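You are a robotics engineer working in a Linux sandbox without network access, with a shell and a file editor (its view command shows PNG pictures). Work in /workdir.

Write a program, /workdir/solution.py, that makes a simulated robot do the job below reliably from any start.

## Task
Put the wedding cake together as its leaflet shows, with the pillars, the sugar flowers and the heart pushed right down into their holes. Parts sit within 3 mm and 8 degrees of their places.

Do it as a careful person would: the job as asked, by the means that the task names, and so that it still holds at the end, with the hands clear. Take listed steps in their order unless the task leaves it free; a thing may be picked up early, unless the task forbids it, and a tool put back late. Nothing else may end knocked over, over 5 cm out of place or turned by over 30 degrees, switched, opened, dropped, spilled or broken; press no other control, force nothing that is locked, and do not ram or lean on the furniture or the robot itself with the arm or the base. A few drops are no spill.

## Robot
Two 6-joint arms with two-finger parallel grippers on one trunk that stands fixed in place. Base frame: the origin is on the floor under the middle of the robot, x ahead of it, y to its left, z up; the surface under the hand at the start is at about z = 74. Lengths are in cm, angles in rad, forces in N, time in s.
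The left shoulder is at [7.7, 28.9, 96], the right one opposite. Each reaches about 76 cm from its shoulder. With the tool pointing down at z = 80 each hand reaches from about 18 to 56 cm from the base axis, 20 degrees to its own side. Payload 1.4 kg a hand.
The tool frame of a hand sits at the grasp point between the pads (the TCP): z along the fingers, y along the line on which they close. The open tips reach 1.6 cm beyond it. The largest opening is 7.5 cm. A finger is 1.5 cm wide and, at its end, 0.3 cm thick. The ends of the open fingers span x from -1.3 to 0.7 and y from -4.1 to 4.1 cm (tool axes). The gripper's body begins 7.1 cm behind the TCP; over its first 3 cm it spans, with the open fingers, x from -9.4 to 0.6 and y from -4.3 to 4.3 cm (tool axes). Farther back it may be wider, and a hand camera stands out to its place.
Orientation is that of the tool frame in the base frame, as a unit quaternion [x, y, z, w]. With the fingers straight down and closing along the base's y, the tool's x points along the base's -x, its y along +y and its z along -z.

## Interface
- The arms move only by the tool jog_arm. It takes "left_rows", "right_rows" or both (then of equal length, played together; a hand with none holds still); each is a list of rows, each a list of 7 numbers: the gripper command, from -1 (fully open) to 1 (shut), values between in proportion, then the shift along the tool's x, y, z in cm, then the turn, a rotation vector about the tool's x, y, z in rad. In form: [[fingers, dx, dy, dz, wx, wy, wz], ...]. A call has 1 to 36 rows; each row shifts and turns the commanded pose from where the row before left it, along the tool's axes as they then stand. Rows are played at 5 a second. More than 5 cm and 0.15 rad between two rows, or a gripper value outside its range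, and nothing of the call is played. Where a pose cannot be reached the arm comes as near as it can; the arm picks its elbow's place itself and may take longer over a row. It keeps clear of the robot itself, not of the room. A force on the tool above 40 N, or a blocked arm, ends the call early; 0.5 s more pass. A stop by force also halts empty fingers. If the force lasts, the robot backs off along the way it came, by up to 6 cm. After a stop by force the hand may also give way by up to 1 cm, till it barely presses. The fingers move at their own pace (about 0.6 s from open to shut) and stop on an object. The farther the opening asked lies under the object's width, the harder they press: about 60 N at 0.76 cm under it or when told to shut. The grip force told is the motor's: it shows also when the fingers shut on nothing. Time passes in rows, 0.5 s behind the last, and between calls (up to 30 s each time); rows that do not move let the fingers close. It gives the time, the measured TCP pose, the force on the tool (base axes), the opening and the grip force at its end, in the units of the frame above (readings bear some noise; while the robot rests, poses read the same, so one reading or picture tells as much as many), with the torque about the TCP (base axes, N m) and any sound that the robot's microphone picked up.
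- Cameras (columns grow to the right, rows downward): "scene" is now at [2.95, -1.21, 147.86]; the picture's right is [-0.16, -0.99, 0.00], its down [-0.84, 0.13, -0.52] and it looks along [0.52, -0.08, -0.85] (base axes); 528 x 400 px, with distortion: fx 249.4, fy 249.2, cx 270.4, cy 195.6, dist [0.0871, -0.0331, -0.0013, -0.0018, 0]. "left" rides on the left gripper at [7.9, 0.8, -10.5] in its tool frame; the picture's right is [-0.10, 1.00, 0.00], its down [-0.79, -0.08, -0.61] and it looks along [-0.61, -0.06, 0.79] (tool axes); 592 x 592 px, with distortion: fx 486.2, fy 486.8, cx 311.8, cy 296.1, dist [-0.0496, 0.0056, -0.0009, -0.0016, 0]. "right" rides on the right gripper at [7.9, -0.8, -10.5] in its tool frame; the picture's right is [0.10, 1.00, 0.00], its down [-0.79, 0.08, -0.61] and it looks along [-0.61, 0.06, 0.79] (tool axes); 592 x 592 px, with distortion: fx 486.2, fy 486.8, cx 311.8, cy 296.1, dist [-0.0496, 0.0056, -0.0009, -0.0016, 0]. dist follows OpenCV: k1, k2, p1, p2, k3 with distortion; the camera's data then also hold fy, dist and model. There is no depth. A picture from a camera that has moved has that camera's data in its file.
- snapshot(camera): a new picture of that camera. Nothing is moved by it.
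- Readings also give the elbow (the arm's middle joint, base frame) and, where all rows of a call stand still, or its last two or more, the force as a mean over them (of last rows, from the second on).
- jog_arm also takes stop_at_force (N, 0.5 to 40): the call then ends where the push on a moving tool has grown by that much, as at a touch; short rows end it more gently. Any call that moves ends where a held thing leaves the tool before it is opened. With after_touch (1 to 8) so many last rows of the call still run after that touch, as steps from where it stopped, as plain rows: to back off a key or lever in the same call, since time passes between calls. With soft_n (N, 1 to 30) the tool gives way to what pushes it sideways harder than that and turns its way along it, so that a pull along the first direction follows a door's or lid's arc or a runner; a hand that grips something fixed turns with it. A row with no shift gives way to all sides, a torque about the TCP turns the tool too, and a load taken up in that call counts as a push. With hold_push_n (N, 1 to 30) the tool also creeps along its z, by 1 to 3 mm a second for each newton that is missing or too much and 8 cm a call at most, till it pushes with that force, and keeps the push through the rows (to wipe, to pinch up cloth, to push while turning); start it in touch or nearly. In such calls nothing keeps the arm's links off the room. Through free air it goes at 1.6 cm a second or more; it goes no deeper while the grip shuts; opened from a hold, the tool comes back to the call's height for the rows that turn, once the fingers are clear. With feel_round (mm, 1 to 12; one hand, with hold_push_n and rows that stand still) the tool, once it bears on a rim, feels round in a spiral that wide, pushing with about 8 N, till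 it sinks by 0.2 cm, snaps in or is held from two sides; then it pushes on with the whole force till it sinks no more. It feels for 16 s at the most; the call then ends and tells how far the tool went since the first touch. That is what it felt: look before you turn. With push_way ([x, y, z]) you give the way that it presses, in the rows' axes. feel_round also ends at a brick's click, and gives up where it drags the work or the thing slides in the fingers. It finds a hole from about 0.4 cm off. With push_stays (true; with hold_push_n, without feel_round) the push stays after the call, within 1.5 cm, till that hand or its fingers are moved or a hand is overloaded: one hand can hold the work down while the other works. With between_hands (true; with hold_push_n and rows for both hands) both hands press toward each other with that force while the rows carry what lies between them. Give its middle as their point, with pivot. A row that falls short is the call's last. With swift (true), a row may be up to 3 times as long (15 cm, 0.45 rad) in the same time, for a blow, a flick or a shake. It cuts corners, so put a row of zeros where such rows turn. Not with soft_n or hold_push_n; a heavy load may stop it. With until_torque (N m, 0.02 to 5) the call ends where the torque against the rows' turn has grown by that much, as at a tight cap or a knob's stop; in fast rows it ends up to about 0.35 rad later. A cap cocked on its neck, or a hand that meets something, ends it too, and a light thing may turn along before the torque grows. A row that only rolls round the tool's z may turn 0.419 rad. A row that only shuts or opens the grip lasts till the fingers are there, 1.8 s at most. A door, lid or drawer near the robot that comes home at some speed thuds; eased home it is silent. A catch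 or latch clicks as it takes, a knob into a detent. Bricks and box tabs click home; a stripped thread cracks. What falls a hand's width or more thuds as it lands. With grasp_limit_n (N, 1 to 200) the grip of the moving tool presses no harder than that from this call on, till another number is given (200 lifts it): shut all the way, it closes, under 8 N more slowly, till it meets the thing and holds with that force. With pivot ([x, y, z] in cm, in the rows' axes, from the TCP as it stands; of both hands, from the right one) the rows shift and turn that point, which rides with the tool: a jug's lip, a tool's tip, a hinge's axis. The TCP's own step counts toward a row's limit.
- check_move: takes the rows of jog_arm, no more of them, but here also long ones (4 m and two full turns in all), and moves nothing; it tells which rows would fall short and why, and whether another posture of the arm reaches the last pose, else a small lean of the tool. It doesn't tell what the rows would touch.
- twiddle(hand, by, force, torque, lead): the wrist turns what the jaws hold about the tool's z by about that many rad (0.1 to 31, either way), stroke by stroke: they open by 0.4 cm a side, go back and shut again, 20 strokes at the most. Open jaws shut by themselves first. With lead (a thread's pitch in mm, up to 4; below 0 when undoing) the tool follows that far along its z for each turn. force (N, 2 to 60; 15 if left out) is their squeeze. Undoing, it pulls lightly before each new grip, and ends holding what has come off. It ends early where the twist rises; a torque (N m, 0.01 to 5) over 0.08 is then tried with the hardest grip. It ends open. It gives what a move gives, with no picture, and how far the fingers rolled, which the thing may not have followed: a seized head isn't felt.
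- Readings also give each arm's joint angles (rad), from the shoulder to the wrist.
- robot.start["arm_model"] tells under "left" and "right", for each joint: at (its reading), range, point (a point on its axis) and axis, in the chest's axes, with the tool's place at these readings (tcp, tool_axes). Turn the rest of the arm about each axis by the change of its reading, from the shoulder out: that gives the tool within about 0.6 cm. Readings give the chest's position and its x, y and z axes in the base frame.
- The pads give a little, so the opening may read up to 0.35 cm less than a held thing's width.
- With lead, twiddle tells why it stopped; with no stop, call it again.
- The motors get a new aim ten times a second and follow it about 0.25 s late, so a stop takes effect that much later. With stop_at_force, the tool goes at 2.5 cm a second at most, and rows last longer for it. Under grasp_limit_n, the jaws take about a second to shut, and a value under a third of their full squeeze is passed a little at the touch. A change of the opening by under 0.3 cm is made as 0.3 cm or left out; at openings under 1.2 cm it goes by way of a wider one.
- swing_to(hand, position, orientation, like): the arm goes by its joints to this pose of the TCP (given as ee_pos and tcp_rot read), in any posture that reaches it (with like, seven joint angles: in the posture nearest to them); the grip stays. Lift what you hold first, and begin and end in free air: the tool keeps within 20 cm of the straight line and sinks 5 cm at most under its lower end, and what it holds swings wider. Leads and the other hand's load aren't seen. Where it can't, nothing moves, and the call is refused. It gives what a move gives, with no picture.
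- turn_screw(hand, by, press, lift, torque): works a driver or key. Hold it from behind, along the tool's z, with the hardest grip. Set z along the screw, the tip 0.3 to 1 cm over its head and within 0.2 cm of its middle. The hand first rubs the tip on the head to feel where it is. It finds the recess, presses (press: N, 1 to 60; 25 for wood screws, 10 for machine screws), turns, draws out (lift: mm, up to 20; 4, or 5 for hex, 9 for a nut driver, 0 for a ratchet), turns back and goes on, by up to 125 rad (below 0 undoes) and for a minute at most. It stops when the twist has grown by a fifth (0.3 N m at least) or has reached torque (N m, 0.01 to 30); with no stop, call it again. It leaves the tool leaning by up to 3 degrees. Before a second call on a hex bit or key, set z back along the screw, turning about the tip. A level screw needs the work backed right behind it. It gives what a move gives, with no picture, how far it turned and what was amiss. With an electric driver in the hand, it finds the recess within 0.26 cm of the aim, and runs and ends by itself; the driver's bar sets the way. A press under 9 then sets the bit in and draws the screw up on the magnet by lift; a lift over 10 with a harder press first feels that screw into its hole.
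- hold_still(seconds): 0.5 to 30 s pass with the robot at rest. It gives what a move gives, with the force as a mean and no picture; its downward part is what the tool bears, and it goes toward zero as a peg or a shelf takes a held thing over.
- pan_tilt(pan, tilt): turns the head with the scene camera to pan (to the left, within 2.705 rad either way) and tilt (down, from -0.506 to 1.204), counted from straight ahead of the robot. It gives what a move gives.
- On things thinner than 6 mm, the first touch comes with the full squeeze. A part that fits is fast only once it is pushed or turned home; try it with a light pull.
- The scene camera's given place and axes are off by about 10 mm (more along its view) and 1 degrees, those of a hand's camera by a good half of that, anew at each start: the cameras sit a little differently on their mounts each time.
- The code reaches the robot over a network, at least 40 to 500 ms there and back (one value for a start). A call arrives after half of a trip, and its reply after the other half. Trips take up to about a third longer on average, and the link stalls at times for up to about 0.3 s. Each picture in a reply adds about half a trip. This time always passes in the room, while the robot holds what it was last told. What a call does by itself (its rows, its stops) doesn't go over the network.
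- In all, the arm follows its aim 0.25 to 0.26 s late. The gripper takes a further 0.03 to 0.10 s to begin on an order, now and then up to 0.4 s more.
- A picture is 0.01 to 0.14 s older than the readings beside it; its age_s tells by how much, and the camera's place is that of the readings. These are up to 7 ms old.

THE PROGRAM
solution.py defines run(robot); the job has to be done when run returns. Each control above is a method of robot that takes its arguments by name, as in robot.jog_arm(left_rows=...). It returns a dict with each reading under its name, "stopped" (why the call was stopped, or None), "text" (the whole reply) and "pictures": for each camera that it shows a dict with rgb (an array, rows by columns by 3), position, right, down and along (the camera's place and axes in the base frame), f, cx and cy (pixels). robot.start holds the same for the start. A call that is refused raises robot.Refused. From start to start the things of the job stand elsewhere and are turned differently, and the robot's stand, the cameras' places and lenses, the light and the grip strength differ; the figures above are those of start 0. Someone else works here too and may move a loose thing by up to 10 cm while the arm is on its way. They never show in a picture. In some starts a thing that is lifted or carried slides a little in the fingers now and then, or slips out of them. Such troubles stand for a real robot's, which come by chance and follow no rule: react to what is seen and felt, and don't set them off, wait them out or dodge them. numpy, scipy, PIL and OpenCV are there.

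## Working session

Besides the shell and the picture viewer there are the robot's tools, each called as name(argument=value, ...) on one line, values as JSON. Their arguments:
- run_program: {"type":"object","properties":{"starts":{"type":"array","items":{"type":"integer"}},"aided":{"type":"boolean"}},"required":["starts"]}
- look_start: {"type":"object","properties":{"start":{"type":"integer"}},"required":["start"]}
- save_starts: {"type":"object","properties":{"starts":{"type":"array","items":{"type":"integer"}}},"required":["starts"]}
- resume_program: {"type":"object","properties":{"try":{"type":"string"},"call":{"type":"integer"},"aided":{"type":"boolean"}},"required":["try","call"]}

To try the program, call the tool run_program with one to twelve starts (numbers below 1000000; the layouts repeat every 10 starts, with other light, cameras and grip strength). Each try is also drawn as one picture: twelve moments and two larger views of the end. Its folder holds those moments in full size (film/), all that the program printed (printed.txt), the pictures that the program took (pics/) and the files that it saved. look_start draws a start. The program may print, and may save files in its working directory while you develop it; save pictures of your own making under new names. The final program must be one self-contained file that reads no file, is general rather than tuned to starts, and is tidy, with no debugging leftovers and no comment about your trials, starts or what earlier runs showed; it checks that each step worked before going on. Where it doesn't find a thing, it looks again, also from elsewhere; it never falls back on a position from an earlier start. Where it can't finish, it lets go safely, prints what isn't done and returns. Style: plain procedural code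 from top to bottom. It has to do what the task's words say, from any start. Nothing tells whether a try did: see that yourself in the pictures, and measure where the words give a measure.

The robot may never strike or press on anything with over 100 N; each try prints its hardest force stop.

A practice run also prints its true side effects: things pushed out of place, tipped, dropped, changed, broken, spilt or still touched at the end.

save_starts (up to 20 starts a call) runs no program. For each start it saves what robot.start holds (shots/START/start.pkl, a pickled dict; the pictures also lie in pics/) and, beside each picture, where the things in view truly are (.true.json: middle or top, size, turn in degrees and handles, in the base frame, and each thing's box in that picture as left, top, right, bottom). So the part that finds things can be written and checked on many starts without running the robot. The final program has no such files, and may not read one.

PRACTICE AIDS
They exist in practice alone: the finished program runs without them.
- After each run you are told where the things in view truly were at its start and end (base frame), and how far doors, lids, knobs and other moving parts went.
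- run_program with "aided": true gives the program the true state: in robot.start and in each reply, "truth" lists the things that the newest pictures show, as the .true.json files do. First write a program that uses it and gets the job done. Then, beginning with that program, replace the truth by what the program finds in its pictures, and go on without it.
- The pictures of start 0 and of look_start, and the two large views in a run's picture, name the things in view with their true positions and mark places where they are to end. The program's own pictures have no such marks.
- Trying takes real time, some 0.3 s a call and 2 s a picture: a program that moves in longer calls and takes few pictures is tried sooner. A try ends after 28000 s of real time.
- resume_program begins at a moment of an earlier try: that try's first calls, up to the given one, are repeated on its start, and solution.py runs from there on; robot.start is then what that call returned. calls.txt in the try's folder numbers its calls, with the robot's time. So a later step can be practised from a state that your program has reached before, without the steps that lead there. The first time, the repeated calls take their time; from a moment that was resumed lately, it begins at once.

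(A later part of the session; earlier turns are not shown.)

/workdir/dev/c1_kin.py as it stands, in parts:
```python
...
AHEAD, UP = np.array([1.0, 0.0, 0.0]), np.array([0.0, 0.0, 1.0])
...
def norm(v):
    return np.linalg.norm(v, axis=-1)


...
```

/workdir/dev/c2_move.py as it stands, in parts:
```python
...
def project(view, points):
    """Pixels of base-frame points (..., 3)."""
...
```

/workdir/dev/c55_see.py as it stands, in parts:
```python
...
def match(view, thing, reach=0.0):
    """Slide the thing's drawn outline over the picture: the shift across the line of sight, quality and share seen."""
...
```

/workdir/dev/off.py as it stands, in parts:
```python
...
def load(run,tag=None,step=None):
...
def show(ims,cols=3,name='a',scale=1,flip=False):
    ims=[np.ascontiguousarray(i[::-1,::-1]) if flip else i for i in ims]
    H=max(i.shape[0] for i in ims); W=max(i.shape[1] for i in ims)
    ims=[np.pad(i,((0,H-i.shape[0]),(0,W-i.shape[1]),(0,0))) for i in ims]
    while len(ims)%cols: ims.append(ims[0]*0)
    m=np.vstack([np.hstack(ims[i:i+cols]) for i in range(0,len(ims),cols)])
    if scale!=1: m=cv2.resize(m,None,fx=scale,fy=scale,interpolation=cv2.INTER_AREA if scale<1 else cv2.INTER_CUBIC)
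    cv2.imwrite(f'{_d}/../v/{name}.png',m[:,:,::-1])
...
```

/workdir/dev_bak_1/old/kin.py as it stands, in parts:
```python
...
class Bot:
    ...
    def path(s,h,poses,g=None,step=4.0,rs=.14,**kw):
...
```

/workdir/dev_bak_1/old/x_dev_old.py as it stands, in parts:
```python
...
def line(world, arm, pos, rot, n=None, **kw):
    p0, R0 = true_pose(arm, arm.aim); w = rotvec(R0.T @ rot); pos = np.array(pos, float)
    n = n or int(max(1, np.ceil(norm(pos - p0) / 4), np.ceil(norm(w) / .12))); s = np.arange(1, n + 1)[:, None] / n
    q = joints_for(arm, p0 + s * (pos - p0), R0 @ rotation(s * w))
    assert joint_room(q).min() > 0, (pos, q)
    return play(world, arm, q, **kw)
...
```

```bash
cd /workdir; for d in runs/051_*; do echo "-- $d"; grep -E '^L ' $d/log.txt | awk '{printf "%s@%s:%s>%s d%s | ", $2,$3,$4,$9,$11}'; echo; done | cut -c1-640; for r in 054 055; do for d in runs/${r}_*; do echo "-- $d"; grep -E '^L ' $d/log.txt | awk '{w=0; for(i=1;i<=NF;i++) if($i=="WIDE") w=1; printf "%s@%s:%s%s ", $2,$3,$4,(w?"W":""); for(i=6;i<=NF;i++) if($i=="BAD"||$i=="dent") printf "[%s %s] ", $i, $(i+1)}'; echo; done; done | cut -c1-480
```

```text
-- runs/051_start51
1@1.54:1.18/2.6>1.14/0.6 d-0 | 2@1.94:1.08/0.8>1.08/2.1 d-0 | 3@2.28:1.16/3.9>0.95/5.9 d0 | 1@1.66:1.12/31.2>1.09/1.9 d0 | 2@2.09:1.02/2.0>1.03/2.8 d0 | 3@2.33:1.14/5.9>1.07/1.8 d0 | 1@1.78:1.15/4.2>1.09/1.2 d0 | 2@2.18:1.02/1.5>1.03/2.8 d0 | 3@1.54:1.18/2.7>0.98/4.1 d0 | 1@1.99:1.16/3.0>1.10/0.7 d0 | 2@2.32:1.08/2.2>1.08/2.0 d0 | 3@1.68:1.07/1.9>1.07/1.9 d0 | 1@2.06:1.09/28.7>1.04/2.5 d0 | 2@2.64:1.19/1.5>1.01/3.0 d0 | 3@1.81:1.18/3.0>0.97/4.3 d-0 | 1@2.27:1.07/2.0>1.07/2.0 d0 | 2@1.57:1.19/1.7>1.03/2.6 d-0 | 3@2.03:1.14/5.7>1.07/2.6 d-0 | 4@2.57:1.06/1.9>1.06/2.7 d-0 | 4@1.76:1.15/4.4>0.94/6.6 d1 | 4@2.14:1.07/1.5>1.07/1.8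 d1 | 
-- runs/051_start53
1@1.52:1.17/2.8>1.14/0.6 d-0 | 2@1.94:1.09/2.3>1.08/2.8 d-0 | 3@2.27:1.08/2.2>1.08/1.9 d-0 | 1@1.68:1.07/1.9>1.07/1.6 d-1 | 2@2.07:1.16/3.8>1.10/0.8 d-1 | 3@2.60:1.03/3.5>1.03/3.7 d-0 | 1@1.83:1.18/2.6>1.14/0.6 d-0 | 2@2.15:1.18/1.2>1.01/3.8 d-0 | 3@1.52:1.17/2.6>1.00/5.2 d-1 | 1@2.00:1.08/2.1>1.08/2.7 d-0 | 2@2.27:1.07/1.6>1.07/1.8 d-1 | 3@1.66:1.07/1.9>1.07/1.9 d-1 | 1@2.07:1.16/4.2>1.10/2.0 d-0 | 2@2.60:1.08/1.9>1.08/2.3 d-1 | 3@1.89:0.97/3.9>1.00/5.0 d-0 | 1@2.30:1.08/1.8>1.08/1.3 d-0 | 2@1.59:1.01/1.9>1.04/2.9 d-1 | 3@2.04:1.14/5.7>1.08/1.8 d-0 | 4@2.57:1.08/2.0>1.07/2.4 d-0 | 4@1.77:1.16/4.1>0.97/5.9 d-0 | 4@2.17:1.14/7.0>1.05
-- runs/051_start55
1@1.52:1.16/1.9>1.14/0.8 d-0 | 2@1.94:1.13/5.8>1.08/2.1 d-0 | 3@2.28:0.87/24.0>0.80/18.9 d7 | 1@1.71:0.82/46.5>0.64/27.0 d18 | 
-- runs/051_start56
1@1.44:1.08/1.1>1.08/2.0 d-0 | 2@1.87:1.04/2.1>1.04/2.2 d-0 | 3@2.27:1.01/5.1>1.01/5.1 d-0 | 1@1.62:1.04/2.3>1.04/2.9 d-0 | 2@2.05:1.15/1.3>0.72/23.1 d13 | 
-- runs/051_start58
1@1.54:1.18/2.5>1.15/0.7 d0 | 2@1.85:1.19/2.8>1.01/4.2 d1 | 3@2.32:1.03/3.3>1.03/3.9 d0 | 1@1.63:1.09/1.8>1.09/1.7 d0 | 2@2.09:1.16/5.0>1.10/1.5 d0 | 3@2.62:1.03/3.2>1.03/3.7 d1 | 1@1.82:1.18/2.6>1.14/0.6 d1 | 2@2.24:1.07/1.7>1.08/2.0 d3 | 3@1.58:1.04/2.1>1.06/2.5 d2 | 1@1.94:1.08/1.9>1.08/2.1 d3 | 2@2.28:1.02/3.8>1.02/3.7 d3 | 3@1.72:1.09/1.5>1.08/1.8 d3 | 1@2.08:1.16/4.4>1.10/1.8 d2 | 2@2.62:1.08/1.6>1.08/2.7 d2 | 3@1.88:1.04/2.7>1.04/2.9 d2 | 1@2.24:1.06/3.7>1.04/3.7 d2 | 2@1.64:1.04/3.1>1.03/2.8 d2 | 3@2.03:1.14/6.5>1.08/1.9 d2 | 4@2.58:1.07/2.0>1.07/2.6 d2 | 4@1.78:1.15/4.4>0.94/6.7 d4 | 4@2.14:0.86/33.0>0.71/24.0 d17 | 
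-- runs/051_start59
1@1.46:1.10/1.9>1.09/0.8 d-0 | 2@1.89:1.01/1.4>1.02/2.9 d-0 | 3@2.34:1.14/6.2>1.07/2.2 d-0 | 1@1.66:1.07/2.5>1.06/1.7 d-0 | 2@2.06:1.15/4.9>1.09/1.6 d-0 | 3@2.59:1.07/1.5>1.07/2.1 d-0 | 1@1.78:1.15/5.0>1.10/1.2 d-0 | 2@2.21:0.98/4.7>0.98/5.0 d-0 | 3@1.58:0.98/3.7>0.99/4.7 d-0 | 1@1.98:1.06/1.0>1.07/2.4 d-0 | 2@2.27:1.01/3.8>1.01/3.7 d-0 | 3@1.71:1.02/3.3>1.02/3.0 d-0 | 1@2.11:1.17/2.5>1.14/0.4 d-0 | 2@2.64:1.09/1.0>1.09/1.6 d-0 | 3@1.89:0.98/4.7>0.98/4.6 d-0 | 1@2.27:1.06/1.9>1.07/1.9 d-0 | 2@1.57:1.01/36.3>1.02/3.3 d-0 | 3@2.02:1.14/6.6>1.06/2.2 d-0 | 4@2.56:1.02/4.3>1.01/4.0 d-0 | 4@1.71:1.15/2.6>0.98/5.1 d-0 | 4@2.18:0.96/4.0>0.9
-- runs/054_start52
8@4.46:3.0s [dent 0] 8@2.95:2.5s [dent 0] 8@2.21:2.2s [dent 0] 8@1.62:1.8s [dent 0] 10@1.60:1.7s [dent -0] 10@2.15:2.1s [dent 0] 10@2.95:2.5s [dent 0] 10@4.54:3.7s [dent 1] 12@2.95:2.6s [dent 0] 12@2.23:1.4s [dent 1] 12@4.51:3.7s [dent 0] 12@1.63:1.0s [dent 0] 14@4.54:3.3s [BAD dent] [dent 5] 14@3.03:2.4s [BAD dent] [dent 6] 14@2.33:1.6s [dent 6] 14@1.80:1.2s [BAD dent] [dent 6] 17@2.33:1.7s [BAD dent] [dent 8] 17@2.98:2.0s [BAD dent] [dent 9] 17@1.66:1.2s [BAD dent] [dent 15
-- runs/054_start53
8@3.02:3.0s [dent -0] 8@4.49:3.8s [dent -0] 8@1.86:2.1s [dent -0] 8@2.18:2.3s [dent -0] 10@1.69:1.3s [dent 2] 10@4.50:3.9s [dent 2] 10@3.03:2.4s [BAD dent] [dent 6] 10@2.22:1.9s [BAD dent] [dent 8] 12@2.27:1.9s [dent 8] 12@1.72:1.5s [dent 8] 12@4.52:3.2s [BAD dent] [dent 8] 12@2.96:2.2s [BAD dent] [dent 9] 14@1.66:1.3s [dent 9] 14@3.00:2.3s [BAD dent] [dent 9] 14@4.51:3.4s [BAD dent] [dent 9] 14@2.26:1.7s [BAD dent] [dent 9] 17@2.99:2.3s [BAD dent] [dent 9] 17@4.52:3.3s [BAD 
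-- runs/054_start57
8@4.55:3.9s [dent -0] 8@1.57:1.4s [BAD dent] [dent 3] 8@2.94:2.3s [dent 4] 8@2.20:2.3s [dent 4] 10@4.44:3.4s [dent 3] 10@3.01:2.3s [dent 3] 10@2.31:2.2s [dent 3] 10@1.57:1.4s [BAD dent] [dent 5] 12@2.97:2.5s [dent 8] 12@2.31:1.8s [dent 8] 12@1.65:1.7s [BAD dent] [dent 8] 12@4.51:4.1s [dent 8] 14@4.51:3.4s [BAD dent] [dent 8] 14@1.78:1.4s [BAD dent] [dent 13] 14@3.01:2.3s [BAD dent] [dent 12] 14@2.31:1.8s [BAD dent] [dent 15] 
-- runs/054_start58
8@3.04:2.8s [dent -1] 8@4.50:3.1s [dent -1] 8@2.18:2.2s [dent -1] 8@1.63:1.8s [dent -1] 10@4.51:3.6s [dent -0] 10@2.24:1.6s [dent -0] 10@3.04:2.9s [dent -0] 10@1.66:1.1s [dent -0] 12@3.04:2.1s [BAD dent] [dent 6] 12@1.63:1.3s [dent 7] 12@4.55:3.2s [BAD dent] [dent 8] 12@2.21:1.7s [dent 12] 14@4.49:3.1s [BAD dent] [dent 14] 
-- runs/055_start50
8@4.5:1.05/21.5 [dent 0] 8@3.8:1.05/9.9 8@5.4:0.81/29.7 [dent 9] 7@4.5:0.74/42.7 [dent 17] 
-- runs/055_start51
8@4.5:0.98/6.4 8@3.7:1.00/5.8 8@5.3:1.06/5.3 7@4.5:1.03/33.7 [dent -0] 8@4.5:1.07/17.0 8@3.7:1.13/8.5 [BAD dent] [dent 1] 8@5.3:1.10/6.8 [BAD dent] [dent 2] 7@4.5:1.03/18.3 8@4.5:0.96/6.6 8@3.7:1.07/9.9 [BAD dent] [dent 6] 8@5.3:0.91/20.1 [dent 9] 7@4.5:0.90/16.8 [dent 9] 9@4.5:0.97/6.3 [BAD dent] [dent 9] 9@3.7:0.86/23.2 [dent 9] 9@5.3:0.86/5.6 [dent 9] 9@2.3:0.98/14.2 [BAD dent] [dent 9] 
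-- runs/055_start54
8@4.5:1.15/5.4 8@3.6:1.01/7.2 8@5.3:1.15/5.3 7@4.5:1.04/35.5 [dent 1] 8@4.5:1.08/16.8 8@3.7:0.94/4.5 8@5.3:1.12/8.4 [BAD dent] [dent 5] 7@4.5:1.01/16.3 8@4.5:0.97/15.9 [dent 5] 8@3.7:0.97/6.2 8@5.3:1.08/4.7 [dent 5] 7@4.5:0.97/17.8 [dent 6] 9@4.5:1.04/9.7 [BAD dent] [dent 12] 
-- runs/055_start55
8@4.5:1.10/9.0 [BAD dent] [dent 6] 8@3.7:0.99/7.7 [BAD dent] [dent 13] 
-- runs/055_start56
8@4.5:1.12/4.3 8@3.7:1.12/3.4 8@5.3:1.08/6.6 [BAD dent] [dent 6] 7@4.5:0.79/37.0 [dent 11] 
-- runs/055_start59
8@4.5:1.15/5.5 8@3.7:1.07/3.6 8@5.3:1.12/9.0 [BAD dent] [dent 3] 7@4.5:1.01/20.1 [dent 3] 8@4.5:0.91/42.2 [dent 3] 8@3.7:0.99/3.8 8@5.3:1.01/20.8 [dent 3] 7@4.5:0.98/17.4 [dent 3] 8@4.5:0.98/17.1 [dent 3] 8@3.7:0.99/4.1 8@5.3:1.07/7.5 [BAD dent] [dent 6] 7@4.5:0.91/44.8 [dent 6] 9@4.5:0.94/39.1 [dent 6] 9@3.7:0.91/20.9 [dent 11] 
```

```bash
cd /workdir; for d in runs/049_*; do echo "-- $d"; grep -E '^C ' $d/log.txt | head -4 | cut -c1-110; done; for d in runs/050_*; do echo "-- $d"; grep -E -A1 '^T ' $d/log.txt | head -12 | grep -v '^--'| cut -c1-110; done; for r in 062 063 064; do for d in runs/${r}_*; do echo "-- $d"; grep -E '^L ' $d/log.txt | head -5 | cut -c1-130; done; done | head -70
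```

```text
-- runs/049_start51
C 0.97 1.33/0.2 1.33/0.0 | 1.01/15.1 0.97/49.6 0.98/0.6 1.00/1.1 s 11.25 dent 8.51
C 0.95 1.30/0.0 1.30/0.2 | 1.18/4.6 0.94/1.3 0.94/1.7 0.94/0.9 s 14.69 dent 10.53
C 0.93 1.24/0.1 1.24/0.0 | 0.98/5.6 0.95/4.1 0.94/2.8 0.92/2.0 s 15.75 dent 10.54
C 0.91 1.22/0.1 1.22/0.1 | 0.95/6.0 0.91/4.0 0.89/3.6 0.89/2.6 s 17.06 dent 10.53
-- runs/049_start54
C 0.97 1.37/0.0 1.37/0.1 | 1.12/10.8 1.04/5.7 1.01/4.7 1.01/4.5 s 13.26 dent -0.04
C 0.95 1.30/0.6 1.30/0.0 | 1.01/36.3 1.01/3.7 1.01/3.2 1.01/3.5 s 12.70 dent 0.46
C 0.93 1.22/0.0 1.22/0.0 | 1.04/17.4 1.04/2.7 1.26/0.1 0.97/1.0 s 17.26 dent 13.25
C 0.91 1.26/0.1 1.26/0.1 | 0.97/4.1 0.97/2.2 0.94/1.7 0.94/1.4 s 17.82 dent 12.76
-- runs/049_start55
C 0.97 1.32/0.0 1.32/0.1 | 1.29/0.1 1.01/3.1 1.01/3.1 1.01/2.2 s 10.95 dent 3.64
C 0.95 1.31/0.0 1.31/0.1 | 0.98/21.5 0.97/0.1 0.97/0.6 0.97/0.1 s 16.25 dent 16.38
C 0.93 1.27/0.1 1.27/0.0 | 0.93/0.0 0.93/0.0 0.93/0.1 0.93/0.0 s 16.22 dent 16.31
C 0.91 1.23/0.1 1.23/0.0 | 0.90/1.9 0.89/1.3 0.89/1.1 0.89/1.4 s 18.96 dent 16.25
-- runs/049_start59
C 0.97 1.36/0.0 1.36/0.0 | 1.07/8.9 1.01/4.9 0.99/4.8 0.99/3.9 s 12.62 dent 0.17
C 0.95 1.30/0.0 1.30/0.0 | 1.04/19.7 1.30/0.0 0.83/57.3 1.02/0.0 s 22.78 dent 22.78
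-- runs/050_start52
T 3.00 0 5 first 2.00 1.17/5.7 last 5.70 0.94/5.7 0.94/6.6
  gap [1.16 1.15 1.14 1.14 1.13 1.12 1.12 1.11 1.11 1.11 1.11 1.11 1.09 1.03 .99 .96]
T 2.90 0 5 first 2.00 1.17/6.1 last 5.70 0.92/6.4 0.94/6.5
  gap [1.15 1.14 1.13 1.12 1.11 1.11 1.11 1.10 1.10 1.09 1.09 1.09 1.09 1.04 1.00 .96]
T 2.80 0 5 first 2.60 1.03/3.7 last 6.30 1.02/2.6 1.02/2.7
  gap [1.02 1.02 1.02 1.02 1.02 1.01 1.02 1.01 1.01 1.01 1.01 1.01 1.01 1.01 1.01 1.02]
T 1.60 0.89 200 first 1.00 1.06/12.1 last 4.70 0.94/6.2 0.94/6.4
  gap [1.04 1.04 1.02 1.00 .99 .98 .97 .97 .96 .96 .95 .95 .95 .95 .95 .95]
-- runs/050_start54
T 3.00 0 5 first 2.20 1.15/4.8 last 8.80 0.97/6.1 0.97/5.3
  gap [1.13 1.12 1.11 1.10 1.04 .96 .92 .92 .93 .94 .95 .94 .95 .95 .95 .95]
T 2.90 0 5 first 2.70 1.04/4.4 last 9.20 1.04/3.6 1.04/3.6
  gap [1.03 1.03 1.03 1.02 1.02 1.01 1.02 1.02 1.02 1.02 1.02 1.02 1.01 1.02 1.01 1.02]
T 2.80 0 5 first 2.70 1.04/4.3 last 9.00 1.04/2.7 1.04/3.1
  gap [1.03 1.03 1.02 1.02 1.02 1.02 1.02 1.02 1.02 1.02 1.02 1.02 1.02 1.02 1.02 1.02]
T 1.60 0.89 200 first 0.90 1.08/18.8 last 7.30 0.94/7.9 0.94/7.0
  gap [1.03 .99 .93 .94 .93 .94 .93 .93 .93 .93 .93 .93 .93 .93 .93 .93]
-- runs/050_start59
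T 3.00 0 5 first 2.00 1.15/5.8 last 6.90 0.94/6.9 0.94/6.9
  gap [1.15 1.14 1.13 1.13 1.12 1.11 1.11 1.07 1.01 .96 .92 .89 .91 .92 .93 .93]
T 2.90 0 5 first 2.10 1.14/5.4 last 7.00 0.91/6.4 0.91/7.1
  gap [1.13 1.13 1.12 1.11 1.10 1.10 1.06 1.01 .94 .91 .89 .87 .89 .90 .91 .91]
T 2.80 0 5 first 2.60 1.06/2.3 last 7.40 1.06/1.6 1.06/2.5
  gap [1.05 1.05 1.05 1.05 1.05 1.05 1.05 1.05 1.05 1.05 1.05 1.05 1.05 1.05 1.05 1.05]
T 1.60 0.87 200 first 0.90 1.06/23.5 last 5.90 0.90/0.0 0.90/0.1
  gap [1.02 .97 .93 .90 .88 .77 .71 .64 .60 .55 1.56 .89 .88 .88 .89 .88]
-- runs/062_start52
L V2 1.45/0.1 | 1.06/20.5@1.0 0.94/6.5@2.4 0.96/7.0 0.96/6.4 0.96/6.4 0.96/7.2
L V3 1.26/0.1 | 1.09/4.2@1.3 1.06/4.6 1.03/4.7 1.02/3.9 1.02/3.7
L V4 1.62/0.1 | 1.12/5.6@1.6 1.08/3.6 0.89/18.3 0.92/7.7 0.92/7.8 dent 2
L V5 1.51/0.1 | 1.06/13.0@0.8 1.00/2.7@2.1 1.00/3.6 1.00/3.4 1.00/3.1 1.00/3.3
L V1 1.60/0.0 | 1.02/4.6@1.9 1.00/3.9 1.00/3.5 0.99/5.2 0.97/4.2
-- runs/062_start54
L V4 1.55/0.1 | 1.01/5.3@2.1 1.01/4.3 1.01/4.2 1.01/4.3 1.01/4.4
L V5 1.51/0.1 | 1.04/12.9@1.1 1.01/3.8@2.5 1.01/4.5 1.01/4.6 1.01/4.9 1.01/4.1
L V1 1.58/0.1 | 0.97/17.9@2.7 0.90/8.9 0.90/9.3 0.90/9.7 0.90/9.7 dent 1
L V2 1.51/0.1 | 1.04/12.1@1.1 1.01/9.2@2.1 0.94/6.6 0.94/6.2 0.94/6.5 0.94/6.6
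L V3 1.26/0.1 | 1.04/4.8@1.3 1.04/3.7 0.97/7.3 0.94/6.5 0.94/6.4
-- runs/062_start55
L V5 1.50/0.1 | 1.02/12.3@1.1 0.97/6.1@2.4 0.98/6.4 0.98/6.3 0.98/6.4 0.98/6.1
L V1 1.58/0.1 | 0.88/8.4@2.7 0.88/8.4 0.88/8.9 0.88/7.7 0.88/8.1 dent 5
-- runs/062_start59
L V1 1.57/0.2 | 1.01/4.6@2.1 1.01/3.8 0.99/3.9 0.99/4.5 0.99/3.9
L V2 1.50/0.1 | 1.07/15.2@1.0 0.96/6.5@2.4 0.96/6.6 0.96/6.6 0.96/6.1 0.96/5.8
L V3 1.26/0.1 | 1.09/9.5@1.2 1.02/5.0 0.90/27.2 0.82/22.4 0.78/20.6 dent 9
-- runs/063_start51
L Bd 1.54/0.1 | 1.08/12.1@1.1 0.98/7.7@2.3 0.97/6.2 0.96/6.1 0.96/6.1
L A 1.46/0.0 | 1.07/17.6@1.0 0.98/3.9@2.4 1.00/3.8 1.00/3.7 1.00/3.8
L B 1.50/0.0 | 1.02/15.7@1.3 0.96/7.3@2.1 0.95/7.0 0.95/7.0 0.95/7.2
L C 1.55/0.1 | 1.12/11.5@0.8 1.04/3.5@2.1 1.04/2.6 1.04/2.6 1.04/3.1
L Ad 1.54/0.0 | 1.09/11.8@1.0 1.00/6.6@2.3 0.98/5.9 0.97/5.3 0.97/5.4
-- runs/063_start52
L B 1.45/0.0 | 1.08/20.1@1.0 0.97/3.8@2.3 0.99/4.7 0.99/4.8 0.99/5.0
L C 1.48/0.1 | 1.08/19.9@1.0 1.00/3.9@2.4 1.00/3.6 1.00/3.7 1.00/3.7
L Ad 1.51/0.0 | 1.08/19.3@0.8 1.00/3.8@3.4 1.00/3.9 1.00/3.9 1.00/3.7
L Bd 1.51/0.0 | 1.06/13.9@1.1 0.97/8.4@2.3 0.94/7.7 0.94/7.5 0.94/7.4
L A 1.54/0.4 | 1.08/11.0@1.1 1.03/7.1@1.9 1.00/5.4 0.99/5.2 0.97/5.4
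-- runs/063_start53
L B 1.52/0.1 | 1.07/19.8@1.1 0.96/4.5@2.6 0.97/5.4 0.97/5.4 0.97/5.9
L C 1.48/0.0 | 1.05/18.2@1.3 0.97/4.7@2.8 0.99/5.3 0.99/5.0 0.99/5.1
L Ad 1.50/0.0 | 1.08/19.6@1.0 0.78/30.5@2.9 0.72/27.1 0.69/26.1 0.68/25.8 dent 14
-- runs/063_start55
L Bd 1.52/0.0 | 0.97/21.0@1.1 0.93/6.6@2.6 0.95/7.8 0.95/7.5 0.95/8.1
L A 1.55/0.0 | 0.98/19.7@1.5 0.95/7.0@2.9 0.95/8.0 0.95/7.1 0.95/7.4
L B 1.45/0.1 | 0.98/22.5@0.9 0.92/5.7@2.3 0.93/6.6 0.93/6.7 0.93/6.6 dent 3
L C 1.53/0.1 | 1.01/9.4@1.1 0.96/6.6@2.0 0.95/5.4 0.95/5.2 0.95/5.9
L Ad 1.55/0.0 | 1.03/7.9@1.1 0.97/5.0@2.4 0.97/4.6 0.97/4.3 0.97/3.9
-- runs/063_start56
L C 1.44/0.0 | 1.01/18.7@1.0 0.76/30.9@2.3 0.68/27.8 0.68/26.9 0.65/26.2 dent 17
-- runs/063_start59
L A 1.46/0.1 | 1.12/11.7@0.9 1.04/7.1@1.8 1.01/5.3 0.99/3.9 0.99/4.5
L B 1.50/0.0 | 1.09/21.3@0.8 0.98/4.9@2.2 0.99/4.8 0.99/4.7 0.99/4.7
L C 1.49/0.1 | 1.07/20.1@1.0 0.98/4.1@2.4 0.99/4.2 0.99/4.5 0.99/4.5
L Ad 1.49/0.2 | 1.02/19.7@1.0 0.72/31.4@2.9 0.67/28.4 0.66/28.0 0.66/27.4 dent 19
-- runs/064_start51
L up1.3 1.24>1.04/10.6@1.4 1.34>1.09/11.8@1.0 1.30>1.07/14.2@1.0 1.34>1.08/20.5@0.8 1.27>1.00/7.5@1.4
L up1.5 1.54>1.09/12.0@1.0 1.46>1.08/19.6@1.1 1.55>1.09/20.2@0.8 1.54>1.10/20.5@0.9 1.49>1.06/18.2@1.0
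L up1.8 1.76>1.06/18.0@1.0 1.85>1.09/19.9@1.0 1.85>1.06/17.3@1.0 1.78>1.07/18.4@1.0 1.82>1.07/12.5@1.0
L up2.6 2.63>1.09/11.1@1.0 2.57>1.08/18.9@1.1 2.63>1.10/11.4@1.0 2.64>1.07/19.2@1.0 2.65>1.07/19.9@1.1
L up4 3.97>1.08/18.7@1.0 3.95>1.08/18.9@1.0 3.97>1.08/18.9@1.1 4.02>1.09/13.2@1.0 4.04>0.96/39.3@1.7
-- runs/064_start53
L up1.3 1.22>0.97/39.2@1.7 1.33>1.03/21.8@1.0 1.33>0.99/19.8@1.2 1.31>1.01/24.4@0.9
L up1.5 1.48>0.99/18.7@1.1 1.55>0.95/16.9@1.4 1.55>1.01/21.6@1.0 1.52>1.00/24.1@1.4
L up1.8 1.83>1.01/20.1@1.1 1.82>1.03/22.6@1.0 1.76>0.97/19.9@1.2 1.83>0.97/21.3@1.2
L up2.6 2.56>0.96/18.0@1.4 2.56>0.95/17.9@1.4 2.63>1.00/21.0@1.1 2.59>0.94/19.0@1.4
L up4 4.02>1.01/20.9@1.2 4.02>1.01/21.3@1.2 4.04>1.01/22.2@1.3 3.98>0.90/51.3@1.1
-- runs/064_start55
L up1.3 1.22>0.85/59.6@1.4
L dent 19.27
```

```bash
cd /workdir; cat > dev/pt2.py <<'E'
import sys,glob,re
for d in sorted(sum([glob.glob('/workdir/runs/%s*'%r) for r in sys.argv[1:]],[])):
    try: L=open(d+'/log.txt').read().split('\n')
    except Exception: continue
    c=[i for i,l in enumerate(L) if l.startswith('=== CHECKPOINT 13')]
    if not c: continue
    out=[]
    for l in L[c[0]+1:]:
        s=l.split()
        if l.startswith('=== CH'): break
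        if re.match(r'\s+pinch \d',l): last=s[-1]
        elif l.startswith('  lifted'): out.append('<%s L %s/%s>'%(last if 'last' in dir() else '',s[2],s[3]))
        elif l.startswith('  TRY'): out.append(s[5]+':'+s[6])
        elif 'TAKE BACK' in l: out.append('B')
        elif 'PUT FAILED' in l: out.append('P')
        elif 'left the tool' in l: out.append('LEFT')
        elif l.startswith('RESULT'): out.append(s[-1])
    print(d[-11:],' '.join(out)[:200])
E
python3 dev/pt2.py 045 052 056 057 059 065 066
```

```text
045_start41 < L 0.93/lean> IN:1.44 B < L 0.96/lean> out:0.93 IN:1.44 True
045_start46 < L 0.69/lean> out:0.69 out:0.69 out:0.69 out:0.69 out:0.69 out:0.69 out:0.69 P < L 0.59/lean> out:0.59 IN:1.42 B < L 0.63/lean> IN:1.42 True
045_start48 < L 0.81/lean> IN:1.41 B < L 0.84/lean> out:0.81 IN:1.43 True
045_start49 < L 0.92/lean> out:0.92 out:0.92 IN:1.40 B < L 0.84/lean> IN:1.44 B < L 0.68/lean> out:0.68 out:0.68 out:0.68 P < L 0.64/lean> out:0.64 out:0.64 IN:1.44 B < L 0.00/lean> P False
052_start60 <0.94/6.3 L 0.94/6.00> IN:1.44 True
052_start61 <0.97/6.3 L 0.97/6.20> LEFT P <0.95/5.7 L 0.95/5.50> IN:1.46 True
052_start62 <0.99/5.6 L 0.99/5.80> IN:1.51 True
052_start63 <0.90/4.7 L 0.90/5.20> out:0.90 IN:1.40 True
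052_start64 <0.97/6.4 L 0.98/7.40> out:0.97 out:0.97 out:0.97 out:0.97 out:0.97 out:1.00 out:1.00 P <0.99/5.8 L 0.98/5.60> out:1.01 LEFT out:0.00 P False
052_start65 <0.96/6.3 L 0.96/5.80> out:0.96 IN:1.46 True
052_start66 <0.81/7.6 L 0.81/7.60> out:0.81 IN:1.40 True
052_start67 <0.92/7.4 L 0.92/7.80> out:0.92 out:0.92 out:0.92 out:0.92 out:0.92 out:0.92 out:0.92 P <0.96/5.9 L 0.96/4.70> IN:1.46 True
052_start68 <0.99/5.4 L 0.99/5.50> IN:1.48 True
052_start69 <0.92/5.6 L 0.92/5.40> IN:1.44 True
056_start50 <0.96/7.2 L 0.96/7.50> IN:1.46 True
056_start51 <0.96/5.7 L 0.96/5.70> IN:1.46 True
056_start52 <0.96/6.1 L 0.96/6.60> IN:1.47 True
056_start53 <0.97/6.0 L 0.97/6.30> IN:1.47 True
056_start54 <0.97/6.8 L 0.97/6.70> IN:1.48 True
056_start55 <0.95/8.0 L 0.95/8.00> IN:1.45 True
056_start56 <0.97/6.6 L 0.97/6.20> IN:1.48 True
056_start57 <0.66/28.8 L 2.55/0.10> <0.63/8.7 L 0.63/8.20> out:0.63 out:0.63
056_start58 <0.95/7.1 L 0.95/7.00> IN:1.45 True
056_start59 <0.98/6.0 L 0.98/5.90> IN:1.47 True
057_start50 <0.84/4.9 L 0.84/5.40> IN:1.46 True
057_start51 <0.97/5.2 L 0.97/5.70> IN:1.43 True
057_start53 <0.97/5.9 L 0.97/6.50> IN:1.47 True
057_start57 <0.98/5.7 L 0.98/5.80> out:0.98 out:0.98 IN:1.47 True
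057_start59 <0.99/5.4 L 0.99/4.90> IN:1.49 True
059_start70 <0.62/7.4 L 0.62/7.90> LEFT P False
059_start71 <0.99/5.3 L 0.99/5.60> IN:1.47 True
059_start72 <0.98/5.7 L 0.98/6.00> IN:1.50 True
059_start73 <0.99/6.8 L 0.99/6.60> IN:1.48 True
065_start76 <0.99/5.7 L 0.99/5.60> IN:1.48 True
065_start77 <1.02/4.9 L 1.02/4.60> IN:1.41 True
065_start78 <0.96/6.2 L 0.96/6.10> IN:1.48 True
065_start84 <0.99/5.3 L 0.99/5.00> IN:1.48 True
066_start80 <0.81/6.0 L 0.81/5.80> IN:1.40 True
066_start81 <0.97/7.7 L 0.95/6.90> IN:1.45 True
066_start82 <0.96/8.1 L 0.96/7.80> IN:1.46 True
066_start83 <0.98/7.1 L 0.98/7.10> IN:1.48 True
066_start85 <0.86/6.2 L 0.86/6.20> IN:1.46 True
066_start86 <0.87/8.6 L 0.87/8.50> IN:1.50 B <1.02/7.5 L 0.90/8.10> IN:1.50 B <0.93/6.1 L 0.93/5.40> IN:1.44 True
066_start87 <0.94/7.8 L 0.94/8.20> IN:1.46 True
066_start88 <0.99/4.7 L 0.99/4.80> IN:1.48 True
066_start89 <0.99/5.4 L 0.99/4.80> IN:1.49 True
066_start94 <0.97/8.4 L 0.95/7.10> IN:1.46 B <hangs L 2.62/0.00> P False
```

```bash
cd /workdir; cat > dev/pt3.py <<'E'
import sys,glob,re
R=[]
for d in sorted(sum([glob.glob('/workdir/runs/%s*'%r) for r in sys.argv[1:]],[])):
    try: L=open(d+'/log.txt').read().split('\n')
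    except Exception: continue
    c=[i for i,l in enumerate(L) if l.startswith('=== CHECKPOINT 13')]
    if not c: continue
    out=[];P=[]
    for l in L[c[0]+1:]:
        s=l.split()
        if l.startswith('=== CH'): break
        if re.match(r'\s+pinch \d',l): P.append(s[1]+('h' if s[-1]=='hangs' else ''))
        elif l.startswith('  plan'): arm=s[3]
        elif l.startswith('  yaw'): yaw=s[1]
        elif l.startswith('  inspect'): pos=' '.join(s[4:7])
        elif l.startswith('  lifted'): R.append((d[-1],d[-11:],arm,pos,'yaw',yaw,'lean',s[5],' '.join(s[7:10]),' '.join(P[:5]))); break
for r in sorted(R): print(*r[1:])
E
python3 dev/pt3.py 052 056 057 059 065 066 | cut -c1-170
```

```text
052_start60 left [59.67 18.57 73.97] yaw 32.58 lean 0.70 [-.15 .00 1.06] 0.97/3.3 1.13/2.4
056_start50 left [59.67 18.58 74.00] yaw 32.73 lean 0.70 [-.20 .00 1.08] 0.99/16.1
057_start50 left [59.63 18.48 74.00] yaw 32.77 lean 0.70 [-.02 .00 1.09] 0.81/29.8 0.93/10.0
059_start70 left [59.88 18.68 74.01] yaw 32.04 lean 0.70 [-.03 .00 1.08] 0.79/34.7 0.81/23.1 0.66/42.7 0.66/52.5 0.75/6.8
066_start80 left [59.71 18.62 73.99] yaw 32.70 lean 0.70 [-.04 .00 .97] 0.81/34.8 0.87/10.5
052_start61 left [48.88 28.08 74.00] yaw 7.39 lean 0.52 [-.12 -.00 1.07] 1.16/4.0
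056_start51 left [49.02 28.28 73.98] yaw 7.77 lean 0.52 [-.05 -.00 .99] 0.98/7.0
057_start51 left [48.98 28.10 73.97] yaw 7.69 lean 0.52 [-.11 .00 .99] 1.16/4.9h 1.06/5.1h 0.98/6.5
059_start71 left [48.93 28.14 73.96] yaw 8.15 lean 0.52 [-.11 -.00 .97] 0.99/6.3
066_start81 left [48.95 28.02 73.99] yaw 7.80 lean 0.52 [-.11 -.00 1.08] 1.05/4.0 1.15/6.2h 1.05/5.6
052_start62 left [53.63 17.74 74.00] yaw 14.57 lean 0.52 [-.18 -.00 1.03] 0.99/4.4 1.17/3.6
056_start52 left [53.79 17.91 73.99] yaw 14.53 lean 0.52 [-.19 -.00 1.01] 1.06/3.7 1.02/6.3 0.97/7.1
059_start72 left [53.81 17.85 74.02] yaw 13.86 lean 0.52 [-.16 .00 1.07] 1.05/4.4 1.05/5.6 0.98/6.5
066_start82 left [53.66 17.95 73.97] yaw 14.44 lean 0.52 [-.08 .00 1.13] 1.03/4.7 1.03/5.7 1.03/5.7
052_start63 left [50.33 17.65 73.97] yaw 19.13 lean 0.52 [-.20 .00 1.05] 1.15/5.8 0.90/27.7 0.94/16.9
056_start53 left [50.11 17.66 73.96] yaw 18.80 lean 0.52 [-.09 .00 1.08] 1.00/7.5
057_start53 left [50.11 17.78 73.93] yaw 18.89 lean 0.52 [-.09 -.00 1.08] 0.99/6.8
059_start73 left [50.12 17.76 73.94] yaw 19.12 lean 0.52 [-.14 -.00 1.11] 1.18/4.4h 1.14/7.8h 1.06/5.9h 0.99/6.9
066_start83 left [50.19 17.66 74.00] yaw 19.11 lean 0.52 [-.15 -.00 1.10] 1.15/7.9h 1.04/5.7 1.04/6.0
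052_start64 left [58.24 23.36 73.96] yaw 55.98 lean 0.70 [-.41 -.00 1.04] 1.07/3.8 1.17/4.9
056_start54 left [58.07 23.54 73.96] yaw 56.22 lean 0.70 [-.11 .00 1.03] 1.15/13.2
065_start84 left [58.17 23.52 73.96] yaw 56.50 lean 0.70 [-.15 .00 1.04] 1.01/6.0 0.99/5.4
066_start94 left [58.13 23.53 74.03] yaw 56.46 lean 0.70 [-.20 .00 1.08] 1.03/6.7 1.03/5.2
052_start65 left [59.27 17.39 74.02] yaw -36.70 lean 0.52 [-.13 -.00 1.08] 1.15/2.7
056_start55 left [59.34 17.37 73.96] yaw -36.92 lean 0.52 [-.23 .00 .97] 0.95/43.7
066_start85 left [59.10 17.08 74.07] yaw -37.04 lean 0.52 [-.16 .00 1.09] 0.84/28.1 0.95/8.8 0.92/10.0
052_start66 left [62.61 28.74 74.01] yaw 31.40 lean 0.52 [-.17 .00 1.04] 0.88/30.5 0.88/17.8 0.91/20.9
056_start56 left [62.43 28.50 73.98] yaw 30.97 lean 0.52 [-.11 .00 1.07] 0.97/6.0
065_start76 left [62.20 28.35 73.96] yaw 31.20 lean 0.52 [-.28 .00 .98] 0.99/5.3
066_start86 left [62.29 28.44 73.98] yaw 31.40 lean 0.52 [-.12 .00 1.02] 0.87/23.3 1.05/7.6h 0.90/18.8
052_start67 left [62.90 11.30 74.00] yaw 8.16 lean 0.87 [-.14 -.00 1.03] 1.16/5.9
056_start57 left [62.88 11.63 73.94] yaw 8.28 lean 0.87 [.11 .00 1.14] 1.15/5.2 0.94/5.9 0.80/45.6 0.77/27.2 0.84/47.7
057_start57 left [62.91 11.61 73.93] yaw 8.35 lean 0.87 [-.23 -.00 .98] 1.01/5.2 1.12/7.0h 0.98/6.0
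065_start77 left [63.01 11.54 73.96] yaw 8.22 lean 0.87 [-.04 -.00 1.05] 1.02/5.2
066_start87 left [63.02 11.39 73.99] yaw 7.80 lean 0.87 [.01 -.00 1.02] 1.05/4.2 1.03/4.0 1.03/6.4
052_start68 left [60.27 21.44 74.00] yaw -28.34 lean 0.52 [-.15 -.00 1.17] 1.03/3.2 1.18/3.2 0.99/3.6 1.18/3.9
056_start58 left [60.19 21.64 74.01] yaw -28.45 lean 0.52 [-.15 -.00 .98] 1.15/5.4
065_start78 left [60.27 21.48 73.99] yaw -28.36 lean 0.52 [-.17 .00 1.09] 1.04/4.5 1.07/4.1h 1.01/4.7 0.99/6.6
066_start88 left [60.36 21.58 74.00] yaw -28.71 lean 0.52 [-.30 -.00 1.06] 1.13/7.6h 1.07/4.5h 1.01/3.9 0.99/5.0
052_start69 left [49.99 20.60 73.95] yaw 54.93 lean 0.52 [-.10 .00 1.08] 1.16/5.3 1.12/2.9
056_start59 left [49.93 20.55 73.98] yaw 55.48 lean 0.52 [-.16 -.00 1.05] 1.15/4.5
057_start59 left [49.99 20.63 74.00] yaw 55.55 lean 0.52 [-.05 .00 1.13] 1.06/36.2 1.02/6.2
066_start89 left [49.85 20.58 73.96] yaw 55.61 lean 0.52 [-.13 .00 .96] 0.96/3.8
```

```bash
cd /workdir; cat dev/o; sed -n 1,40p dev/off.py | cut -c1-200; ls shots | head -30 | tr '\n' ' '; ls shots/3/pics 2>/dev/null; python3 - <<'E'
import pickle
L=pickle.load(open('/workdir/dev/layouts.pkl','rb'))
for i,l in enumerate(L): print(i,[ (n,f,y) for n,f,a,y in l['things'] if 'middle' in n] if 'things' in l else l.keys())
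E
```

```text
#!/bin/bash
cd /workdir; rm -f v/a.png; python3 -c "exec(open('/workdir/dev/off.py').read().replace('os.path.dirname(os.path.abspath(__file__))','\"/workdir/dev\"'));import sys;exec(sys.stdin.read())"
import sys,pickle,os
_d=os.path.dirname(os.path.abspath(__file__))
import glob as _g
for _f in [_d+'/c1_kin.py',_d+'/c15_parts.py']+sorted(_g.glob(_d+'/c[2-9]*_*.py'),key=lambda f:f.replace('_','!'))+[_d+'/x_dev.py']: exec(compile(open(_f).read(),_f,'exec'))
np.set_printoptions(precision=2,suppress=True,linewidth=200)
_st=pickle.load(open(_d+'/../shots/0/start.pkl','rb'))
def records(run):
    f=open(f'{_d}/../runs/{run}/log.pkl','rb')
    while True:
        try: d=pickle.load(f)
        except EOFError: return
        yield from d if isinstance(d,list) else [d]
def load(run,tag=None,step=None):
    out=[]
    for d in records(run):
        if tag and d['tag'] not in tag.split() or step is not None and d['step'] not in np.atleast_1d(step): continue
        v=Record(**d); v.rgb=cv2.imdecode(v.png,1)
        if 'step' in d: v.rgb=np.ascontiguousarray(v.rgb[...,::-1])
        v.arm=None; v.colours=None
        if v.hand: v.arm=make_arm(_st,v.hand); set_errors(v.arm,v.errors); v.arm.table_colour=getattr(v,'table',None)
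        out.append(v)
    return out
def show(ims,cols=3,name='a',scale=1,flip=False):
    ims=[np.ascontiguousarray(i[::-1,::-1]) if flip else i for i in ims]
    H=max(i.shape[0] for i in ims); W=max(i.shape[1] for i in ims)
    ims=[np.pad(i,((0,H-i.shape[0]),(0,W-i.shape[1]),(0,0))) for i in ims]
    while len(ims)%cols: ims.append(ims[0]*0)
    m=np.vstack([np.hstack(ims[i:i+cols]) for i in range(0,len(ims),cols)])
    if scale!=1: m=cv2.resize(m,None,fx=scale,fy=scale,interpolation=cv2.INTER_AREA if scale<1 else cv2.INTER_CUBIC)
    cv2.imwrite(f'{_d}/../v/{name}.png',m[:,:,::-1])
RUNS=['032_start%d'%s for s in (20,21,22,23,24)]+['031_start15']+['032_start%d'%s for s in (26,27,28,29)]
def scene(run):
    V=load(run); a,b,cake=pickle.load(open(f'{_d}/../runs/{run}/cal2.pkl','rb')); T=[]
    for v in V[1:]: set_errors(v.arm,a if v.hand=='left' else b); place_view(v)
    for v in V:
        for t in v.truth or []:
            if not any(u['name']==t['name'] and norm(np.subtract(u['centre'],t['centre']))<.5 for u in T): T.append(dict(t))
    c=[t for t in T if t['name']=='bottom cake tier'][0]; a=cake[2]-np.radians(c['yaw']+90); c0=np.array([*c['centre'][:2],0])
    for t in T: t['p']=turn(2,a)@(t['centre']-c0)+[*cake[:2],0]; t['a']=np.radians(t['yaw'])+a
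    return V[1:],cake,T,V[0]
0 1 10 11 12 13 14 15 16 17 18 19 2 3 4 5 6 7 8 9 000_left.json
000_left.png
000_left.true.json
000_right.json
000_right.png
000_right.true.json
000_scene.json
000_scene.png
000_scene.true.json
0 [('middle tier', array([59.60955515, 18.71861004, 73.99909652]), 0)]
1 [('middle tier', array([48.67319726, 28.11913859, 73.9986306 ]), 0)]
2 [('middle tier', array([53.59075266, 17.96169294, 74.01084613]), 0)]
3 [('middle tier', array([49.82661124, 17.72374946, 73.96282824]), 0)]
4 [('middle tier', array([58.01218249, 23.52992798, 73.98845832]), 0)]
5 [('middle tier', array([58.62105088, 17.41979231, 73.99991578]), 0)]
6 [('middle tier', array([62.2288271 , 28.57914301, 73.98035431]), 0)]
7 [('middle tier', array([62.87486465, 11.68414533, 73.98719125]), 0)]
8 [('middle tier', array([60.03299086, 21.6261288 , 73.98578828]), 0)]
9 [('middle tier', array([49.63635624, 20.66229022, 73.99768969]), 0)]
```

```bash
cd /workdir; dev/o <<'E'
import json
for s in (80,81,82,83,84,85,86,87,88,89):
    r=('065' if s==84 else '066')+'_start%d'%s
    v=load(r,'lifted',13)[0]
    R=v.rot@v.arm.cam_rot.T
    T=[t for t in pickle.load(open('shots/%d/start.pkl'%(s%10),'rb')).get('truth',[]) if 'middle' in t['name']]
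    if not T:
        j=json.load(open('shots/%d/pics/000_scene.true.json'%(s%10))) if os.path.exists('shots/%d/pics/000_scene.true.json'%(s%10)) else json.load(open('shots/%d/000_scene.true.json'%(s%10)))
        j=j if isinstance(j,list) else j.get('things',j)
        T=[t for t in j if 'middle' in t['name']]
    c=np.degrees(np.arctan2(R[1,1],R[0,1]))
    print(s,'closing',round(c,1),'z',R[2,1].round(2),'truth yaw',T and T[0].get('yaw'),'rel',T and round((c-T[0]['yaw'])%180,1), 'q',getattr(v,'q',None))
E
```

```text
80 closing 92.9 z 0.01 truth yaw -178.0 rel 90.9 q [-0.27  0.7   1.28  0.45 -0.21 -0.2 ]
81 closing 67.9 z -0.01 truth yaw -82.0 rel 149.9 q [0.01 0.4  1.69 0.61 0.18 0.38]
82 closing 74.3 z 0.0 truth yaw -75.0 rel 149.3 q [-0.24  0.59  1.38  0.59  0.06  0.06]
83 closing 79.1 z -0.0 truth yaw -71.0 rel 150.1 q [-0.29  0.48  1.57  0.57 -0.06 -0.07]
84 closing 116.4 z 0.01 truth yaw 86.0 rel 30.4 q [-0.23  0.69  1.3   0.56 -0.43 -0.52]
85 closing 82.8 z 0.01 truth yaw -6.0 rel 88.8 q [-0.23  0.88  0.91  0.92 -0.04 -0.13]
86 closing 91.6 z 0.0 truth yaw -179.0 rel 90.6 q [-0.03  0.89  0.87  0.83 -0.03 -0.07]
87 closing 67.5 z -0.0 truth yaw -82.0 rel 149.5 q [-0.3   0.79  1.25  0.24  0.07  0.1 ]
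88 closing 31.6 z -0.01 truth yaw 1.0 rel 30.6 q [-0.07  1.    0.66  1.15  0.45  0.84]
89 closing 115.5 z 0.0 truth yaw 86.0 rel 29.5 q [-0.28  0.55  1.45  0.84 -0.34 -0.7 ]
```

```bash
cd /workdir; grep -n "def tier_turn" -A42 dev/c55_see.py dev/c7_aim.py | cut -d- -f3- | cut -c1-170 | head -90; dev/o <<'E'
ims=[]
for r in ('066_start81','065_start84','065_start76'):
    ims+=[load(r,'last',13)[1].rgb]
for r in ('066_start81','065_start84','065_start76'):
    ims+=[load(r,'lifted',13)[0].rgb]
show(ims,3,scale=.7)
E
```

```text
dev/c7_aim.py:71:def tier_turn(tier, views):
    """By how much the middle tier is turned from its supposed yaw, going by the holes in its top; None if none shows."""
    seen, total = [], 0
    for view in views:
        _, places, widths = holes_on_level(seen_from(tier, view), BUD_HOLES[0, 2])
        spokes = places @ [1, 1j, 0]
        seen.append(spokes[(np.abs(np.abs(spokes) - 4.5) < 0.8) & (np.abs(np.log(widths / 0.6)) < 0.5)])
    rough = np.angle(-np.sum(np.concatenate(seen) ** 3)) / 3
    holes = BUD_HOLES @ [1, 1j, 0] * np.exp(1j * rough)
    for spokes in seen:
        which, hole = np.nonzero(np.abs(spokes[:, None] - holes) < 1.0)
        total += spokes[which] @ holes[hole].conj() - spokes[which].sum() * holes[hole].conj().sum() / (len(hole) + 0.02)
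    return rough + np.angle(total) if abs(total) > 0.1 else None


def held_turn(tier, view):
    """The same for the tier in the hand, whose dowel is midway between the fingers, from that hand's camera."""
    frame, local = frame_of(tier), seen_from(tier, view)
    squash, tool = frame.T @ tier.squash @ frame, frame.T @ view.tool_rot
    aside = tool[:, 1] * (((view.tool_pos - tier.foot) @ frame - tier.grip * UP) @ tool[:, 1])
    nearest = BUD_HOLES[np.argsort(norm(BUD_HOLES - local.pos))[:2]]
    seen = [(hole, find_hole(local, squash @ hole + aside, 0.6, 1.0)) for hole in nearest]
    seen = [(hole, unit(place - local.pos)) for hole, place in seen if place is not None]
    if not seen:
        return 0.0
    holes, rays = map(np.array, zip(*seen))

    def misses(x):
        spokes = holes * [1, 1, 0] @ turn(2, x[3]).T
        places = tool @ x[:3] + aside + holes * UP + np.cross([*x[5:], 0], spokes) \
            + spokes @ (squash + x[4] * np.outer(tool[:, 1], tool[:, 1]))
        off = np.cross(rays, places - local.pos) / 0.04
        return np.append(off / (1 + norm(off)[:, None] ** 2 / 9) ** 0.25, x / [0.3, 0.06, 0.3, 0.1, 0.04, 0.03, 0.03])

    return least_squares(misses, np.zeros(7)).x[3]


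def outline_of(view, thing, foot, axis):
    """Pixels along the outline of the thing's lower end, but for its top, and the outline's direction at each."""
    circles = np.vstack([ring(radius, np.arange(0, 360, 6)) + height * UP for height, radius in thing.kind.edge])
    pixels = project(view, foot + circles @ tipped_to(axis).T)
    starts = cv2.convexHull(np.float32(pixels), returnPoints=False)[:, 0]
    ends = np.roll(starts, -1)
```

View /workdir/v/a.png

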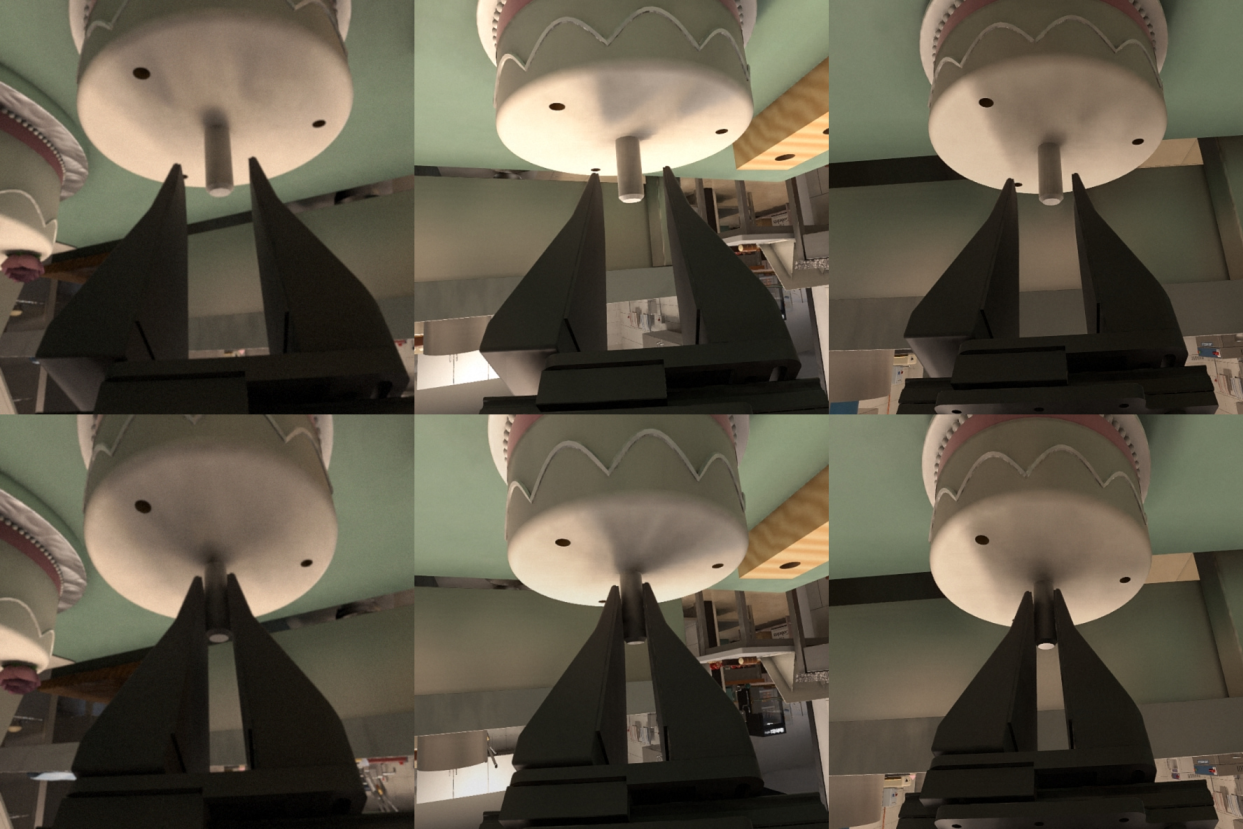

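```bash
cd /workdir; dev/o <<'E'
ims=[]
Y={80:-178,81:-82,82:-75,83:-71,94:86,85:-6,86:-179,87:-82,88:1,89:86}
for s in (80,81,94,85,88):
    V=load('066_start%d'%s,'inspect',13)[:3]
    for v in V:
        _,foot,axis,yaw,q=v.thing
        a=np.radians(np.arange(0,360,.3)+Y[s]); h=np.arange(6.8,0.9,-.055)
        P=foot+np.stack(np.broadcast_arrays(6.03*np.cos(a)[None],6.03*np.sin(a)[None],h[:,None]),-1)
        px=project(v,P.reshape(-1,3)).reshape(len(h),len(a),2).astype(np.float32)
        im=cv2.remap(v.rgb,px[...,0],px[...,1],cv2.INTER_CUBIC)
        f=((v.pos-foot)[:2]@np.array([np.cos(a),np.sin(a)])-6.03)/norm(v.pos-foot-4*UP)
        if v is V[0]: best,out=f,im*(f>0.03)[None,:,None]
        else: m=(f>best)&(f>.03); out[:,m]=im[:,m]; best=np.maximum(best,f)
    out=np.clip(out*(200/np.percentile(out,97)),0,255).astype(np.uint8)
    for d in range(0,360,30): cv2.line(out,(int(d/.3),0),(int(d/.3),5),(0,0,255),2)
    ims.append(out)
show(ims,1)
E
```

```text
(no output)
```

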